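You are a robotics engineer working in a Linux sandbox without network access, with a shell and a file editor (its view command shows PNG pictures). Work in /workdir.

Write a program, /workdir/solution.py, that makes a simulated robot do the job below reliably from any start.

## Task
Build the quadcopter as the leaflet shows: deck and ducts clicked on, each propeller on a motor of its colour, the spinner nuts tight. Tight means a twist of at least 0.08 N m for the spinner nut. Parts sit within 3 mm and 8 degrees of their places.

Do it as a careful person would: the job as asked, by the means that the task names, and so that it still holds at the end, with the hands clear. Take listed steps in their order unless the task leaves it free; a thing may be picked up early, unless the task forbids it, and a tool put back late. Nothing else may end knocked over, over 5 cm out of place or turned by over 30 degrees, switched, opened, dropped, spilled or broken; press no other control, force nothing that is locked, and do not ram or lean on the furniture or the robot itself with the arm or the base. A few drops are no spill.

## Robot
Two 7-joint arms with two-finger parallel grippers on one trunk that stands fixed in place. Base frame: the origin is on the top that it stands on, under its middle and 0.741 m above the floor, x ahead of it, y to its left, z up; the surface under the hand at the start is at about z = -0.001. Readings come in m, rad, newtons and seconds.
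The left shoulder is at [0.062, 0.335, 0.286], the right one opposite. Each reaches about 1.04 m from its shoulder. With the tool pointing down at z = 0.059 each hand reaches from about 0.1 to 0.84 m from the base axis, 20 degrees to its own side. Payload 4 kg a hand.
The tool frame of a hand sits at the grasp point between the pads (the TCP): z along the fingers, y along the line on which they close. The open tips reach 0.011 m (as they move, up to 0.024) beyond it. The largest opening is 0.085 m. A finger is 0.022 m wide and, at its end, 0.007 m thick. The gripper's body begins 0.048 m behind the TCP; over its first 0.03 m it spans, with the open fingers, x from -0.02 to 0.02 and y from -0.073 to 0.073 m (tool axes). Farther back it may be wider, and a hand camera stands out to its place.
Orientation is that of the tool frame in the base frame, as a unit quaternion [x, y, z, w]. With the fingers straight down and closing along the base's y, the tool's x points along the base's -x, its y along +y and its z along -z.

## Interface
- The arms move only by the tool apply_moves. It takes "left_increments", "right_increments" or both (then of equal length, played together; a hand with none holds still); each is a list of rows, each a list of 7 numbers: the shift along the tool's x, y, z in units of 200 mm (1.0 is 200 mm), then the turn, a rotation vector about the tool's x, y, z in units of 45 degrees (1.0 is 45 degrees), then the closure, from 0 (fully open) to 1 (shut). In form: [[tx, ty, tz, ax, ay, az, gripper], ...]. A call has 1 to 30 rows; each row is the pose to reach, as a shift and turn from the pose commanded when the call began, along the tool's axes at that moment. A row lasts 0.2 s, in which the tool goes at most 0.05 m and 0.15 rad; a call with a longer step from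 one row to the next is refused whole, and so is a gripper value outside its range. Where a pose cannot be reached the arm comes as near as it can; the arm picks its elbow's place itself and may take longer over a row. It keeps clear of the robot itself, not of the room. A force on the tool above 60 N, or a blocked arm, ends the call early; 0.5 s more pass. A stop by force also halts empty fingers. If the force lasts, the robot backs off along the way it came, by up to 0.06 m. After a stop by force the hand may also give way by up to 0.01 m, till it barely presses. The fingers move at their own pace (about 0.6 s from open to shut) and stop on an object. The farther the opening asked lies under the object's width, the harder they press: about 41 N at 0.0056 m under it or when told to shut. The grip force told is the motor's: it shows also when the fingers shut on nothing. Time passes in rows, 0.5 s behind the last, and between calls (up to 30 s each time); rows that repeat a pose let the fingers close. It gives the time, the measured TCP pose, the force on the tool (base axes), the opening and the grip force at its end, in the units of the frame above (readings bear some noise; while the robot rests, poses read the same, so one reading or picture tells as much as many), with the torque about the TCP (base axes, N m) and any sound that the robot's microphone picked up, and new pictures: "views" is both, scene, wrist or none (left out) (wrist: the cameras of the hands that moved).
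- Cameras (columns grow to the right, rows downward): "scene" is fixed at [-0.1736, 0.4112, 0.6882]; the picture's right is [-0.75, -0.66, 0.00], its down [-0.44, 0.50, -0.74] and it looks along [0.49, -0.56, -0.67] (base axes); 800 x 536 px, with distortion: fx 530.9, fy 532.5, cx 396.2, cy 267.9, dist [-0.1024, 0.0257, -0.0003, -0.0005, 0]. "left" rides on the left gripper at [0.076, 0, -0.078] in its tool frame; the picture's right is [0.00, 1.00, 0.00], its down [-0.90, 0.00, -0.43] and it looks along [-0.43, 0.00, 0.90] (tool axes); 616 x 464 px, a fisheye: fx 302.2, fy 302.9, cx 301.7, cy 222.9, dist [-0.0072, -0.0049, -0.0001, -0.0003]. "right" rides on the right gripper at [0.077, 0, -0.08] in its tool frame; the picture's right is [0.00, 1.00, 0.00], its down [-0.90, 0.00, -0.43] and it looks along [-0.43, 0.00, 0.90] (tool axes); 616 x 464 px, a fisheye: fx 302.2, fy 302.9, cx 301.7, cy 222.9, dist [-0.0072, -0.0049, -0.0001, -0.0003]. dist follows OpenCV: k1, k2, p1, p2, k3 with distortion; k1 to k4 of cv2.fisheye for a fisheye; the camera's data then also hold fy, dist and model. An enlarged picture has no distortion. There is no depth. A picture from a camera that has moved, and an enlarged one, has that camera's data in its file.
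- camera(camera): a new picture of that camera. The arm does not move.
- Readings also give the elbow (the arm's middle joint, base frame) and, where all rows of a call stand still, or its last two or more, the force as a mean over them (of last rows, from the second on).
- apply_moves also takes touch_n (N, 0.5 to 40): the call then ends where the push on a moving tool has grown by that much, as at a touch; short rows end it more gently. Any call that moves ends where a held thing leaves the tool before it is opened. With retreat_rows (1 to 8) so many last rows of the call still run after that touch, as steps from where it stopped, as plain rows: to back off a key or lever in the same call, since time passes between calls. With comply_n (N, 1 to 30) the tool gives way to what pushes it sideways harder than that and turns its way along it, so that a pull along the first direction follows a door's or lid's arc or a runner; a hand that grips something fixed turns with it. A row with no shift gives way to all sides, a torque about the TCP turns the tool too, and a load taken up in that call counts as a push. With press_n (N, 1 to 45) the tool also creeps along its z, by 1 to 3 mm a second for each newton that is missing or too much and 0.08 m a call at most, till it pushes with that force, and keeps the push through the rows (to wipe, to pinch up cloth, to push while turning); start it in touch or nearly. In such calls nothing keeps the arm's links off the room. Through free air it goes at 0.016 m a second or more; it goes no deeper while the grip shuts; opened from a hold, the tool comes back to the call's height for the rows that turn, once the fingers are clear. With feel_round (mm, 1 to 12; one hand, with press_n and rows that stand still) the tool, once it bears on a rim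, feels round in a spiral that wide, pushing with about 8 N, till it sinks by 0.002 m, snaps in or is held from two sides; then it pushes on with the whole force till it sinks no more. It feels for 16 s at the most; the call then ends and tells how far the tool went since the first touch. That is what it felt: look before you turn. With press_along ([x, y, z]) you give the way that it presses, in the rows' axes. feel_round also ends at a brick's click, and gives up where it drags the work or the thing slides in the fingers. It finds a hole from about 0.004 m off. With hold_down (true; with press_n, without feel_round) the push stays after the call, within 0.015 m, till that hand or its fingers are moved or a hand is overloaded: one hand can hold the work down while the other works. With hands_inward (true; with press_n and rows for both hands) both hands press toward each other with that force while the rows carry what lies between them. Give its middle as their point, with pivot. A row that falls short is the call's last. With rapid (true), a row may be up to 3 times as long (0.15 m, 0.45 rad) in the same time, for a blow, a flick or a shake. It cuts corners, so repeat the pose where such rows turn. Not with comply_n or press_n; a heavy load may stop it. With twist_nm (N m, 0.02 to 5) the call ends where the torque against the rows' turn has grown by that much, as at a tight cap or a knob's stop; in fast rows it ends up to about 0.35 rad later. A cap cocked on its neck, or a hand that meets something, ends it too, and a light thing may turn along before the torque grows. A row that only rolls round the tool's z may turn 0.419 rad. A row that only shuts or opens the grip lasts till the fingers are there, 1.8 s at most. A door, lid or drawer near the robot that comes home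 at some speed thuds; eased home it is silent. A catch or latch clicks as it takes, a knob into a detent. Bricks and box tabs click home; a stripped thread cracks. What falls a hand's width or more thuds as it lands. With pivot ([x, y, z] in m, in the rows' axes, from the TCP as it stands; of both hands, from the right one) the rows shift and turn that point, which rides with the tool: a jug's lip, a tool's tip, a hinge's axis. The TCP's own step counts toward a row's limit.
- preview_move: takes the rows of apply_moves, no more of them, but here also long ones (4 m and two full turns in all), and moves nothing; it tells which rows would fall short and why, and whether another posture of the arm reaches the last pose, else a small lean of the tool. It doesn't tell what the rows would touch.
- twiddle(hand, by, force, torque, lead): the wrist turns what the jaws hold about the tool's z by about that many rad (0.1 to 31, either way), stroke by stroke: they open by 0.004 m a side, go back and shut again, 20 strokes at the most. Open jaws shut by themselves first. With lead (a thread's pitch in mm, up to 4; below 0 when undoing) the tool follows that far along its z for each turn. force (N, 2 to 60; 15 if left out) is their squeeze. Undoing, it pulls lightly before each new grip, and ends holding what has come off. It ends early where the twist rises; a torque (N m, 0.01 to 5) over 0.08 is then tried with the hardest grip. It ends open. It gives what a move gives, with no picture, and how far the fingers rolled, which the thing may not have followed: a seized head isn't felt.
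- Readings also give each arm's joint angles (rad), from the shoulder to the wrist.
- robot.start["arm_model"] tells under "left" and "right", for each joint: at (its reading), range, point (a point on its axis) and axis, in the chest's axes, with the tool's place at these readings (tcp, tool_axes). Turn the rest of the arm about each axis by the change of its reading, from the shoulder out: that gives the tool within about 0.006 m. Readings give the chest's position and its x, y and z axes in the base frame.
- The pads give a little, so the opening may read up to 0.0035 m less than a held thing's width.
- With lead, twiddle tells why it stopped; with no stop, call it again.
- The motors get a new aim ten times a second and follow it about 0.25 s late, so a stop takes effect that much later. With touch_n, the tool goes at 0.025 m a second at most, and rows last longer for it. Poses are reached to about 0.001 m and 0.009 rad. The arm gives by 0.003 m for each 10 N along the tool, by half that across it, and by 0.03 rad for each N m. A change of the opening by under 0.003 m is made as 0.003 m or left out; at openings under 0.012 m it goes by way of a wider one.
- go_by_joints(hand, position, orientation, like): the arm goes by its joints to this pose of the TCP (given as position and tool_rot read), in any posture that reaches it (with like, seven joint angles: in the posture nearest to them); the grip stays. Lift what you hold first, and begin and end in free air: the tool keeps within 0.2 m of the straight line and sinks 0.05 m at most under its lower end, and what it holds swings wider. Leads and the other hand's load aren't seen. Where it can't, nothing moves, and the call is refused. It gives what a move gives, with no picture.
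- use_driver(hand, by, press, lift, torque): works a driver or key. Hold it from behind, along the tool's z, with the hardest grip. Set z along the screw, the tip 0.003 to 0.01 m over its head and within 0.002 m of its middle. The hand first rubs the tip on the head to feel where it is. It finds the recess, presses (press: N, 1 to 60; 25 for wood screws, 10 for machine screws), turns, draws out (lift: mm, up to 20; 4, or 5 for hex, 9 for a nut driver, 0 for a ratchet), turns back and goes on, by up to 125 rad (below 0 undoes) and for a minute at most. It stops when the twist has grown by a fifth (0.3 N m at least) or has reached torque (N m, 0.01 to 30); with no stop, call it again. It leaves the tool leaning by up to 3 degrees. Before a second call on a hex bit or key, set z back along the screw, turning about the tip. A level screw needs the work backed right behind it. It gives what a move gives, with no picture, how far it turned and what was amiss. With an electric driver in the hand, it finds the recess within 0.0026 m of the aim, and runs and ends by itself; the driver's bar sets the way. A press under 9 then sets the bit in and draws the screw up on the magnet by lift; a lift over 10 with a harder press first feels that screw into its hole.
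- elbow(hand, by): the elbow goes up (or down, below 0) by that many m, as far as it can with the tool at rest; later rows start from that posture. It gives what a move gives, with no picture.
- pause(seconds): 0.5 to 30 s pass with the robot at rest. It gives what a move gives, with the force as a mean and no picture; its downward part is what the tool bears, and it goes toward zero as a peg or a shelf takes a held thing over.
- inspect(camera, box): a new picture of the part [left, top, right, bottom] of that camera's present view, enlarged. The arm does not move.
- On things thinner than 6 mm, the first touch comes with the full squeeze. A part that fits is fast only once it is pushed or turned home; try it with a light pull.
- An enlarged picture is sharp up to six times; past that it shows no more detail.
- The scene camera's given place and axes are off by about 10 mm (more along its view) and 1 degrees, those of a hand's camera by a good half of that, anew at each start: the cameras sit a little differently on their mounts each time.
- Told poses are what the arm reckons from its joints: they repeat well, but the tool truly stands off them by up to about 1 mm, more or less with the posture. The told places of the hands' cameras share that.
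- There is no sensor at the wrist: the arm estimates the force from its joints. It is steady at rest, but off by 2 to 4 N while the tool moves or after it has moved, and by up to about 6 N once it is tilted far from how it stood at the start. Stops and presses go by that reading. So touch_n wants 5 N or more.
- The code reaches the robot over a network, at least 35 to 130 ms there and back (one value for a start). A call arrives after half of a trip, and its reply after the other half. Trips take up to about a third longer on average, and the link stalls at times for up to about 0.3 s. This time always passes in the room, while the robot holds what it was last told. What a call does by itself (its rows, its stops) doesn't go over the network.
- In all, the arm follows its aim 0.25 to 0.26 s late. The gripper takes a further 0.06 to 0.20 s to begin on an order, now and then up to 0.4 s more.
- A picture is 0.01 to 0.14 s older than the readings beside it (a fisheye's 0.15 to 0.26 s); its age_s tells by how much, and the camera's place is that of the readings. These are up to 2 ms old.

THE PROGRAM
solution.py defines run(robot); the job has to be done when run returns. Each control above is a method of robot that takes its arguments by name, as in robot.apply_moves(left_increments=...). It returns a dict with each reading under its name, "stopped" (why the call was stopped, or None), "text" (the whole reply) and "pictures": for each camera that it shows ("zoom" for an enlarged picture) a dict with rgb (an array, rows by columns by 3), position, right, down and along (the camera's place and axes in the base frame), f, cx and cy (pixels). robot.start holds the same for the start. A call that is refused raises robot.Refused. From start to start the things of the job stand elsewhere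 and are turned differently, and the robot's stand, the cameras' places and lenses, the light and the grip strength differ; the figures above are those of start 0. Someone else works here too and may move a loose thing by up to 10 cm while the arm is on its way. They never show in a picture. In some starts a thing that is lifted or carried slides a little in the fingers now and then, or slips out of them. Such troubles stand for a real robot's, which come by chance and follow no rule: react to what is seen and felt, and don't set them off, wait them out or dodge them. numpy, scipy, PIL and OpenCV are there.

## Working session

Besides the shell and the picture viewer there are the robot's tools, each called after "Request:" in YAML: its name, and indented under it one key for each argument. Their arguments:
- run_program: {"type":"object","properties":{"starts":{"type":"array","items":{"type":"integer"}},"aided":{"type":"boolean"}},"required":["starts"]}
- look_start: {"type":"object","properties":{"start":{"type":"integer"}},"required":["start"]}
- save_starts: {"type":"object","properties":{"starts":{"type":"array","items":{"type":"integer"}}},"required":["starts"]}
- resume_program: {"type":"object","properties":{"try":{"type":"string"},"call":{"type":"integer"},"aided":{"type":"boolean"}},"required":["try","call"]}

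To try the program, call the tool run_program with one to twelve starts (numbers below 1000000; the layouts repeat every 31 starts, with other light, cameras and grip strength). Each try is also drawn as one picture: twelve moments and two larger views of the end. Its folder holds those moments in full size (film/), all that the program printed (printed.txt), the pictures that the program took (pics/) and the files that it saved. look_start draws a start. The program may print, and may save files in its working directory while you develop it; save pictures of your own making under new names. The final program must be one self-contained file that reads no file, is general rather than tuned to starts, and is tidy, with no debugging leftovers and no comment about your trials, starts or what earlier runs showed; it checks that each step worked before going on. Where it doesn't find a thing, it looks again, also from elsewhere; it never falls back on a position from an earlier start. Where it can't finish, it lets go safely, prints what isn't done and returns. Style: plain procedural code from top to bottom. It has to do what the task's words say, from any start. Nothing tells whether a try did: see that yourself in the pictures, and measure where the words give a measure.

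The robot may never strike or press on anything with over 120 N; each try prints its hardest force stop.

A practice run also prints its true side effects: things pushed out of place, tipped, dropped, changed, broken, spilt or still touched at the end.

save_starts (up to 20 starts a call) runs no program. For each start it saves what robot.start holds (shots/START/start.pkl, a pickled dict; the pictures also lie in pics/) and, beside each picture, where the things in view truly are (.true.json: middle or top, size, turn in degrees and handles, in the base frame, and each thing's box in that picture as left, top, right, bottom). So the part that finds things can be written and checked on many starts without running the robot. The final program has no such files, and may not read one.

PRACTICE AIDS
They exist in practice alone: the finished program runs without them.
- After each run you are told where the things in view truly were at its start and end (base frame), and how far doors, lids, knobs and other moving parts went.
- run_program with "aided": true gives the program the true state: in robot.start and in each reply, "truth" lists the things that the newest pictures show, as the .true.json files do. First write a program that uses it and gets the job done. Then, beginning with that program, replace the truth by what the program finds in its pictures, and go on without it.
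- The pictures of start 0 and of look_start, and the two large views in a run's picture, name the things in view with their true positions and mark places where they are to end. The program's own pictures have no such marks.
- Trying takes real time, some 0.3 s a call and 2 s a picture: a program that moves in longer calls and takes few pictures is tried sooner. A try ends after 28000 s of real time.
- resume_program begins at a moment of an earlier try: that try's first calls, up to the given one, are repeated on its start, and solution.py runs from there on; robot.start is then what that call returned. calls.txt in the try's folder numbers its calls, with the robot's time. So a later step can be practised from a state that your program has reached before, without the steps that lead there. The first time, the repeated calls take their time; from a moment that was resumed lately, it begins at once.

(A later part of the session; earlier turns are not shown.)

View /workdir/tmp/m.png

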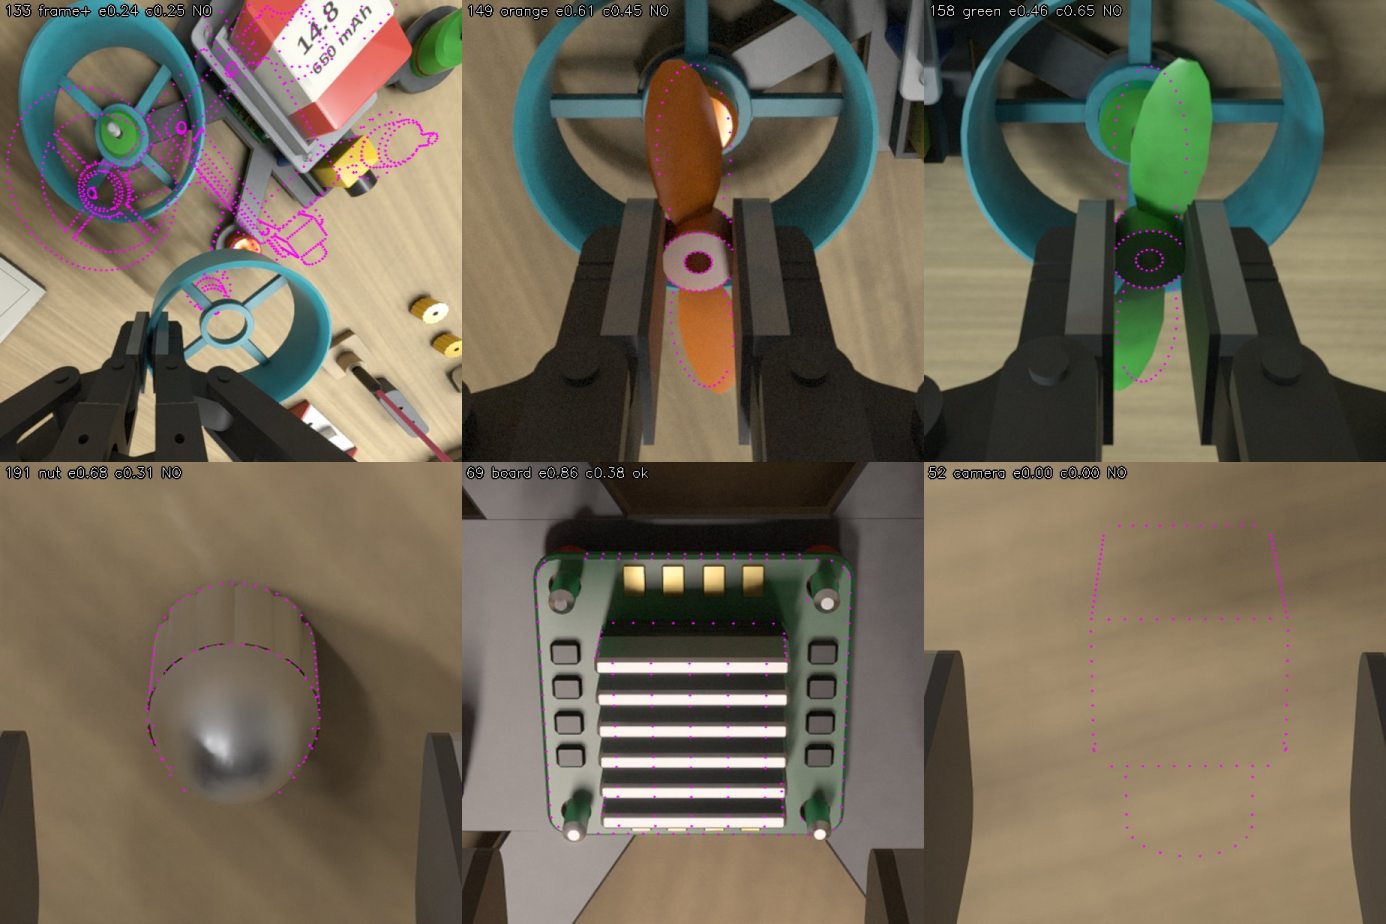

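```bash
cd /workdir && ls && wc -l src/*.py dev/*.py
```

```text
ba.py
build.py
dev
dev0.py
geo.py
geo_frame.py
geo_parts.py
lg.sh
lib0.py
montage.py
off.py
pics
runs
shots
solution.py
src
start0
sv.py
tmp
    76 src/a_head.py
   131 src/b_shapes.py
   195 src/c_parts.py
   170 src/d_vision.py
   367 src/e_arms.py
   195 src/f_measure.py
   273 src/g_survey.py
   180 src/h_plan.py
   134 src/i_work.py
   142 src/j_main.py
   126 dev/dbg.py
    46 dev/t1.py
    28 dev/t2.py
    19 dev/t3.py
    14 dev/t4.py
     6 dev/t5.py
  2102 total
```

```bash
cd /workdir && cat src/a_head.py src/b_shapes.py src/c_parts.py
```

```text
"""Builds the quadcopter of the leaflet with two arms.

Every part has a small solid model. A part is found by its colour, measured by fitting the model's
edges to enlarged pictures, measured again in the hand, set on the frame and checked there.
Lengths are in mm and angles in rad; a pose is a 4 x 4 matrix.
"""
import itertools

import cv2
import numpy as np
from scipy import ndimage
from scipy.optimize import least_squares
from scipy.spatial.transform import Rotation

PI = np.pi
DEG = PI / 180
X, Y, Z = np.eye(3)
HANDS = ("left", "right")


# ---------------------------------------------------------------- poses

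def unit(v):
    return v / (np.linalg.norm(v, axis=-1, keepdims=True) + 1e-12)


def shift(x=0.0, y=0.0, z=0.0):
    pose = np.eye(4)
    pose[:3, 3] = x, y, z
    return pose


def turn(rotvec):
    pose = np.eye(4)
    pose[:3, :3] = cv2.Rodrigues(np.asarray(rotvec, float))[0]
    return pose


def inverse(pose):
    back = np.eye(4)
    back[:3, :3] = pose[:3, :3].T
    back[:3, 3] = -pose[:3, :3].T @ pose[:3, 3]
    return back


def apply(pose, points):
    return np.asarray(points, float) @ pose[:3, :3].T + pose[:3, 3]


def rotvec_of(pose):
    return Rotation.from_matrix(pose[:3, :3]).as_rotvec()


def yaw_of(pose):
    return np.arctan2(pose[1, 0], pose[0, 0])


def wrap(angle, period=2 * PI):
    return (angle + period / 2) % period - period / 2


def angle_between(a, b):
    return np.arccos(np.clip(unit(a) @ unit(b), -1, 1))


def gap(a, b):
    """The distance and the angle between two poses."""
    return np.linalg.norm(a[:3, 3] - b[:3, 3]), np.linalg.norm(rotvec_of(inverse(a) @ b))


def nudged(pose, motion):
    """The pose shifted by motion[:3] and turned about its origin by motion[3:], in base axes."""
    moved = turn(motion[3:]) @ pose
    moved[:3, 3] = pose[:3, 3] + motion[:3]
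    return moved


# ---------------------------------------------------------------- solid models

def new_model():
    return {"solids": [], "edges": [], "limbs": [], "patches": []}


def outline(sx, sy, corner, pitch):
    """Points round a rectangle with rounded corners, and their outward normals."""
    points, normals = [], []
    core = np.array([sx / 2 - corner, sy / 2 - corner, 0])
    arc = max(3, round(corner * PI / 2 / pitch)) if corner > 1.3 else 0
    for k in range(4):
        normal = np.round([np.cos(k * PI / 2), np.sin(k * PI / 2), 0])
        along = np.cross(Z, normal)
        count = int(2 * abs(core @ along) / pitch + 0.3)
        for t in (np.arange(count) + 0.5) / max(count, 1) * 2 - 1:
            points.append(core * (normal + t * along) + corner * normal)
            normals.append(normal)
        for a in (k + (np.arange(arc) + 0.5) / max(arc, 1)) * PI / 2:
            normals.append(np.array([np.cos(a), np.sin(a), 0]))
            points.append(core * (normal + along) + corner * normals[-1])
    return np.array(points), np.array(normals)


def add_edge(model, at, point, side_a, side_b, fillet=0.0):
    """One sample of the edge between two faces with the normals side_a and side_b."""
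    core = apply(at, point - fillet * (side_a + side_b))
    model["edges"].append(np.r_[core, at[:3, :3] @ side_a, at[:3, :3] @ side_b, fillet])


def add_loop(model, at, sx, sy, corner, z, up=1, out=1, fillet=0.0, pitch=2.5):
    for point, normal in zip(*outline(sx, sy, corner, pitch)):
        add_edge(model, at, point + z * Z, up * Z, out * normal, fillet)


def add_limb(model, at, centre, radius, slope=0.0):
    """A ring of a smooth surface: it adds to the outline wherever the view grazes it."""
    for side in (-1, 1):
        model["limbs"].append(np.r_[apply(at, centre), at[:3, 2], radius, slope, side])


def add_solid(model, at, sx, sy, corner, z0, z1, wall=1e3):
    model["solids"].append((inverse(at), sx / 2 - corner, sy / 2 - corner, corner, z0, z1, wall))


def add_patch(model, at, point, normal, colour):
    model["patches"].append(np.r_[apply(at, point), at[:3, :3] @ normal, COLOURS.index(colour)])


def add_prism(model, at, sx, sy, corner, z0, z1, colour=None, wall=1e3, fillet=0.0, pitch=2.5):
    """An upright prism with rounded corners; with a wall it is hollow."""
    add_solid(model, at, sx, sy, corner, z0 + 0.6 * fillet, z1 - 0.6 * fillet, wall)
    for z, up in ((z0, -1), (z1, 1)):
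        add_loop(model, at, sx, sy, corner, z, up, 1, fillet, pitch)
        if wall < sx:
            add_loop(model, at, sx - 2 * wall, sy - 2 * wall, max(corner - wall, 0), z, up, -1, 0, pitch)
    count = int((z1 - z0 - 2 * fillet) / min(pitch, 2.5) + 0.3)
    levels = z0 + fillet + (np.arange(count) + 0.5) / max(count, 1) * (z1 - z0 - 2 * fillet)
    for i, j in itertools.product((-1, 1), repeat=2) if sx > 2 * corner else [(0, 0)]:
        for z in levels:
            add_limb(model, at, [i * (sx / 2 - corner), j * (sy / 2 - corner), z], corner)
    if colour:
        for point, normal in zip(*outline(sx, sy, corner, 2 * pitch)):
            add_patch(model, at, point + (z0 + z1) / 2 * Z, normal, colour)
            add_patch(model, at, point + z1 * Z - min(wall / 2, 1.5, sx / 8) * normal, Z, colour)
            if wall < sx:
                add_patch(model, at, point + (z0 + z1) / 2 * Z - wall * normal, -normal, colour)


def add_round(model, at, diameter, z0, z1, colour=None, **more):
    add_prism(model, at, diameter, diameter, diameter / 2, z0, z1, colour, **more)


def finished(model):
    for key, width in (("edges", 10), ("limbs", 9), ("patches", 7)):
        model[key] = np.array(model[key]).reshape(-1, width)
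    return model


def hidden(points, eye, bodies):
    """Which points are covered, seen from the eye, by the bodies (pairs of model and pose)."""
    covered = np.zeros(len(points), bool)
    steps = np.linspace(0, 1, 9)
    for model, pose in bodies:
        local = apply(inverse(pose), np.vstack([points, eye]))
        for at, hx, hy, corner, z0, z1, wall in model["solids"]:
            p = apply(at, local)
            p, ray = p[:-1], p[-1] - p[:-1]
            ends = (np.array([[z0], [z1]]) - p[:, 2]) / (ray[:, 2] + 1e-9)
            t0, t1 = np.clip(ends.min(0), 0, 1), np.clip(ends.max(0), 0, 1)
            t = t0[:, None] + (t1 - t0)[:, None] * steps
            dx = np.abs(p[:, :1] + t * ray[:, :1]) - hx
            dy = np.abs(p[:, 1:2] + t * ray[:, 1:2]) - hy
            depth = corner - np.hypot(np.maximum(dx, 0), np.maximum(dy, 0)) - np.minimum(np.maximum(dx, dy), 0)
            covered |= (t1 > t0) & (depth.max(1) > 0) & (depth.min(1) < wall)
    return covered


def all_contours(model, eye):
    """Every contour sample in the model's axes: place, normal across the view, way out, and if it faces the eye."""
    edges, limbs = model["edges"], model["limbs"]
    core, a, b, fillet = edges[:, :3], edges[:, 3:6], edges[:, 6:9], edges[:, 9:]
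    ray = unit(eye - core)
    facing_a, facing_b = (a * ray).sum(1), (b * ray).sum(1)
    normal = unit(np.cross(np.cross(a, b), ray))
    normal *= np.where((normal * (a + b)).sum(1) < 0, -1, 1)[:, None]
    crease = (facing_a > 0) & (facing_b > 0)
    out = np.where(crease[:, None], unit(a + b), normal)
    facing = (np.maximum(facing_a, facing_b) > 0) & ~(crease & (np.minimum(facing_a, facing_b) < 0.1))
    centre, axis, radius, slope, side = limbs[:, :3], limbs[:, 3:6], limbs[:, 6:7], limbs[:, 7:8], limbs[:, 8:]
    height = ((eye - centre) * axis).sum(1, keepdims=True)
    across = eye - centre - height * axis
    cos = (radius - slope * height) / (np.linalg.norm(across, axis=1, keepdims=True) + 1e-9)
    sin = side * np.sqrt(np.clip(1 - cos ** 2, 0, 1))
    radial = cos * unit(across) + sin * np.cross(axis, unit(across))
    limb_normal = unit(radial + slope * axis)
    return (np.vstack([core + fillet * out, centre + radius * radial]), np.vstack([normal, limb_normal]),
            np.vstack([out, limb_normal]), np.r_[facing, np.abs(cos[:, 0]) < 0.9])


def contours(model, pose, view, others=()):
    """The contour samples that a view can see, and their normals, in the base frame."""
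    eye = view["pose"][:3, 3]
    points, normals, out, facing = all_contours(model, apply(inverse(pose), eye))
    probes = apply(pose, (points + 0.25 * out)[facing])
    points, normals = apply(pose, points[facing]), normals[facing] @ pose[:3, :3].T
    seen = in_picture(view, project(view, points), 6)
    seen &= ~hidden(probes + 0.5 * unit(eye - probes), eye, [(model, pose), *others, *view["bodies"]])
    return points[seen], normals[seen]


# ---------------------------------------------------------------- the kit

HUES = {"red": (-15, 30, 0.55), "orange": (38, 70, 0.9), "yellow": (72, 98, 0.85), "green": (108, 140, 0.6),
        "board": (128, 168, 0.28), "teal": (166, 205, 0.3), "blue": (208, 265, 0.3)}
COLOURS = [*HUES, "grey", "wood"]
WOOD = np.array([0.19, -0.38])
HERE = np.eye(4)
MOTORS = [(68, 50, "orange"), (-68, 50, "green"), (-68, -50, "orange"), (68, -50, "green")]


def frame_model():
    model = new_model()
    add_prism(model, shift(0, -4), 44, 124, 3, 9, 12, "grey", fillet=1.0, pitch=5)
    for x, y, colour in MOTORS:
        at, i, j = shift(x, y), np.sign(x), np.sign(y)
        add_round(model, at, 34, 9, 12, fillet=1.0, pitch=5)
        add_prism(model, at @ turn(Z * np.arctan2(32 * j, 50 * i)) @ shift(-35), 50, 14.8, 0, 9, 12, fillet=1.0, pitch=5)
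        add_round(model, at, 21.9, 12, 24.8, colour)
        add_solid(model, at, 18.4, 18.4, 9.2, 24.8, 27.1)
        add_loop(model, at, 18.5, 18.5, 9.25, 27.1)
        for point in outline(12, 12, 6, 3)[0]:
            add_patch(model, at, point + 27.1 * Z, Z, colour)
        add_solid(model, at, 4.6, 4.6, 2.3, 27.1, 42.3)
        add_loop(model, at, 4.8, 4.8, 2.4, 43.0, fillet=1.4)
        for z in (37, 38, 39, 40, 41):
            add_limb(model, at, z * Z, 2.45)
        add_round(model, shift(15 * i, 4 + 34 * j), 6.3, 12, 37.9, "blue")
        add_round(model, shift(15 * i, 4 + 34 * j), 3.8, 37.9, 42.7)
        add_round(model, shift(15.25 * i, 4 + 15.25 * j), 6.2, 12, 15.6, "red")
        add_round(model, shift(15.25 * i, 4 + 15.25 * j), 2.8, 15.6, 22.7)
    add_tray(model, shift(0, -52), 20, 17, 12, 12, 19.7)
    return finished(model)


def add_tray(model, at, sx, sy, base, floor, top):
    """Four walls with a lead-in round a pocket of sx by sy."""
    add_solid(model, at, sx + 6.2, sy + 6.2, 0, base - 1, floor)
    add_solid(model, at, sx + 6.2, sy + 6.2, 0, floor, top - 1.25, 3.1)
    add_solid(model, at, sx + 6.2, sy + 6.2, 0, floor, top, 1.5)
    add_loop(model, at, sx + 6.2, sy + 6.2, 0, top)
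    add_loop(model, at, sx + 6.2, sy + 6.2, 0, base + 0.3, -1)
    add_loop(model, at, sx, sy, 0, top - 1.25, 1, -1)
    add_loop(model, at, sx, sy, 0, floor + 0.3, -1, -1)


def camera_model():
    model = new_model()
    add_prism(model, HERE, 18.9, 16, 1, 0, 28, "yellow", fillet=1.0, pitch=1.5)
    add_round(model, shift(0, 0, 19) @ turn(X * PI / 2), 13.3, 8, 19, "grey", pitch=2)
    return finished(model)


def board_model():
    model = new_model()
    add_prism(model, HERE, 38, 38, 3.2, 0, 1.9, "board", pitch=2)
    add_solid(model, HERE, 21.5, 22, 0, 1.9, 6.7)
    add_loop(model, HERE, 21.8, 22, 0, 2.2, -1)
    for i, j in itertools.product((-1, 1), repeat=2):
        add_loop(model, shift(15.25 * i, 15.25 * j), 3.8, 3.8, 1.9, 1.9, 1, -1)
        for z in (4, 6, 8, 10, 12):
            add_limb(model, HERE, [10.3 * i, 10.6 * j, z], 0.45)
    for x in (-10, -6, -2, 2, 6, 10):
        add_solid(model, shift(x), 1.4, 22, 0, 6.7, 14.1)
        add_loop(model, shift(x), 1.4, 22, 0, 14.1, pitch=4.5)
        add_patch(model, shift(x), 14.1 * Z, Z, "grey")
    return finished(model)


def deck_model():
    model = new_model()
    add_prism(model, HERE, 42.1, 80.1, 3.3, 0, 2.5, "grey")
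    add_tray(model, HERE, 31, 53, 2.5, 4.2, 13.75)
    for i, j in itertools.product((-1, 1), repeat=2):
        add_loop(model, shift(15 * i, 34 * j), 4.6, 4.6, 2.3, 2.5, 1, -1)
    for point in outline(34, 56, 0, 6)[0]:
        add_patch(model, HERE, point + 13.75 * Z, Z, "grey")
    return finished(model)


def battery_model():
    model = new_model()
    add_prism(model, HERE, 30.1, 52, 1.75, 0, 28, fillet=1.75)
    for j in (-1, 1):
        for x in range(-12, 13, 3):
            add_edge(model, HERE, np.array([x, 11.7 * j, 28.1]), Z, j * Y)
        for a, y in itertools.product((-9, 0, 9), (15, 22)):
            add_patch(model, HERE, [a, j * y, 28], Z, "red")
            add_patch(model, HERE, [a, j * 26, y - 4], j * Y, "red")
            for i in (-1, 1):
                add_patch(model, HERE, [15 * i, j * y, 14 + a], i * X, "red")
        for a in (-9, 0, 9):
            add_patch(model, HERE, [a, 9 * j, 28], Z, "grey")
            add_patch(model, HERE, [15 * j, a, 20], j * X, "grey")
    return finished(model)


def duct_model():
    model = new_model()
    add_solid(model, HERE, 84, 84, 42, 0, 12, 1.9)
    add_solid(model, HERE, 85, 85, 42.5, 12, 22, 1.2)
    add_solid(model, HERE, 87, 87, 43.5, 22, 26.5, 1.2)
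    add_loop(model, HERE, 88, 88, 44, 26.9, pitch=3.5)
    add_loop(model, HERE, 80, 80, 40, 0, -1, -1, pitch=3.5)
    add_loop(model, HERE, 84, 84, 42, 0, -1, pitch=3.5)
    add_round(model, HERE, 30, 0, 6.6, "teal", wall=3.65, pitch=2)
    for point, normal in zip(*outline(86, 86, 43, 10)):
        add_patch(model, HERE, point + 26.9 * Z, Z, "teal")
        add_patch(model, HERE, point + 14 * Z - 2 * normal, -normal, "teal")
    for k in range(4):
        add_prism(model, turn(Z * k * PI / 2) @ shift(27.5), 26, 6, 0, 0.2, 3.4, "teal", pitch=3)
    return finished(model)


def propeller_model(colour, twist):
    model = new_model()
    add_round(model, HERE, 13.95, 0, 8.3, colour, pitch=1.2)
    add_loop(model, HERE, 5.1, 5.1, 2.55, 8.3, 1, -1, pitch=1)
    for k in range(2):
        at = turn(Z * k * PI) @ shift(21.3, 0, 4.1) @ turn(X * twist)
        add_solid(model, at, 33, 10, 5, -0.5, 0)
        for a in np.arange(-130, 131, 10) * DEG:
            add_edge(model, at, np.array([17 * np.cos(a), 6.75 * np.sin(a), 0]), Z,
                     unit(np.array([6.75 * np.cos(a), 17 * np.sin(a), 0])))
        for x, y in itertools.product((-9, -3, 3, 9, 13), (-2.5, 2.5)):
            add_patch(model, at, [x, y, 0.3], Z, colour)
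    return finished(model)


def nut_model():
    model = new_model()
    add_round(model, HERE, 16.35, 0, 12, pitch=1.2)
    add_loop(model, HERE, 5.2, 5.2, 2.6, 0, -1, -1)
    for a in np.arange(6, 84, 7) * DEG:
        add_limb(model, HERE, (12 + 9.45 * np.sin(a)) * Z, 7.55 * np.cos(a), 0.8 * np.tan(a))
    for diameter, top in ((14, 14.5), (11.5, 17.5), (7, 20)):
        add_solid(model, HERE, diameter, diameter, diameter / 2, 12, top)
    for normal in outline(8, 8, 4, 2)[1]:
        for radius, z, slope in ((8.2, 3, 0), (8.2, 9, 0), (7.2, 15, 0.3), (5.2, 19, 0.9)):
            add_patch(model, HERE, radius * normal + z * Z, unit(normal + slope * Z), "grey")
    return finished(model)


def grip(axis, width, centre, span, floor, ledge=False):
    """Two opposite faces to hold: their middle, half extent (across, up), and the lowest place for the finger tips.

    The floor always counts where the part has a ledge there, and otherwise only when it is set into its seat.
    """
    return {"axis": axis, "width": width, "centre": np.array(centre, float), "span": span, "floor": floor, "ledge": ledge}


def kind(title, model, count, symmetry, radius, height, colour, area, grips, rests=(HERE,), lead=0.0, slant=0, press=None):
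    """Radius and height bound the part; area bounds its outline on the map; lead is how far it sinks into its
    seat; slant is how far the hand may lean (degrees) while seating it; rests are the ways it can lie, the usual one first."""
    return {"title": title, "model": model, "count": count, "symmetry": symmetry, "radius": radius, "height": height,
            "colour": colour, "area": area, "grips": grips, "rests": rests, "lead": lead, "slant": slant,
            "press": press}


def lying(rotvec, height, middle):
    return shift(0, 0, height) @ turn(rotvec) @ shift(0, 0, -middle)


KINDS = {
    "duct": kind("duct", duct_model(), 4, 4, 44, 27, "teal", (4500, 12500),
                 [grip(way, 4, 40.5 * way + 16 * Z, (3, 8), 6) for way in outline(8, 8, 4, 2)[1][1::3]], lead=15, press=(36, 3.4)),
    "frame": kind("frame", frame_model(), 1, 1, 102, 44, "grey", (8000, 50000), [grip(X, 44, (0, 0, 10), (8, 2), 4)]),
    "camera": kind("camera", camera_model(), 1, 1, 20, 28, "yellow", (400, 2100),
                   [grip(X, 19, (0, 0, 19), (7, 7), 11), grip(Y, 27.5, (0, -5.7, 19), (4, 4), 11)],
                   [HERE, lying(Y * PI / 2, 9.5, 14), lying(-Y * PI / 2, 9.5, 14), lying(-X * PI / 2, 8, 14), lying(Y * PI, 14, 14)],
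                   lead=8, slant=30),
    "board": kind("flight board", board_model(), 1, 2, 26, 14, "grey", (1150, 2900),
                  [grip(X, 21.6, (0, 0, 9), (10, 4), 5, True), grip(Y, 22, (0, 0, 9), (10, 4), 5, True)], lead=7, slant=20),
    "deck": kind("deck", deck_model(), 1, 2, 45, 14, "grey", (2900, 6000),
                 [grip(X, 37.2, (0, 0, 9), (10, 4), 3.8, True), grip(Y, 59.2, (0, 0, 9), (10, 4), 3.8, True)],
                 lead=5, press=(13, 4.4)),
    "battery": kind("battery", battery_model(), 1, 2, 30, 28, "red", (900, 4800),
                    [grip(X, 30, (0, 0, 19), (9, 7), 14.5), grip(Y, 52, (0, 0, 19), (9, 7), 14.5)],
                    [HERE, lying(Y * PI / 2, 15, 14), lying(X * PI / 2, 26, 14)], lead=9.5, slant=20),
    "orange": kind("orange propeller", propeller_model("orange", 16.7 * DEG), 2, 2, 38, 8.3, "orange", (650, 1900),
                   [grip(Y, 14, (0, 0, 4.5), (2, 3), 1.3)], [shift(0, 0, 16.1), HERE], lead=16.5, slant=40),
    "green": kind("green propeller", propeller_model("green", -16.7 * DEG), 2, 2, 38, 8.3, "green", (650, 1900),
                  [grip(Y, 14, (0, 0, 4.5), (2, 3), 1.3)], [shift(0, 0, 16.1), HERE], lead=16.5, slant=40),
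    "nut": kind("spinner nut", nut_model(), 4, 12, 12, 21.4, "grey", (150, 1000),
                [grip(axis, 16.3, (0, 0, 6), (1.5, 5.5), 3) for axis in outline(8, 8, 4, 2)[1][:6] @ turn(Z * PI / 12)[:3, :3]],
                [lying(Y * PI / 2, 8.15, 10.7), HERE], lead=5),
}
THREAD = 3.6
STEPS = [[("camera", shift(0, -51.3, 12.3)), ("board", shift(0, 4, 16.2))],
         [("deck", shift(0, 4, 38.1))],
         [("battery", shift(0, 4, 43.1))],
         [("duct", shift(x, y, 12)) for x, y, _ in MOTORS],
         [(colour, shift(x, y, 27.6) @ turn(Z * PI / 2)) for x, y, colour in MOTORS],
         [("nut", shift(x, y, 36)) for x, y, _ in MOTORS]]
```

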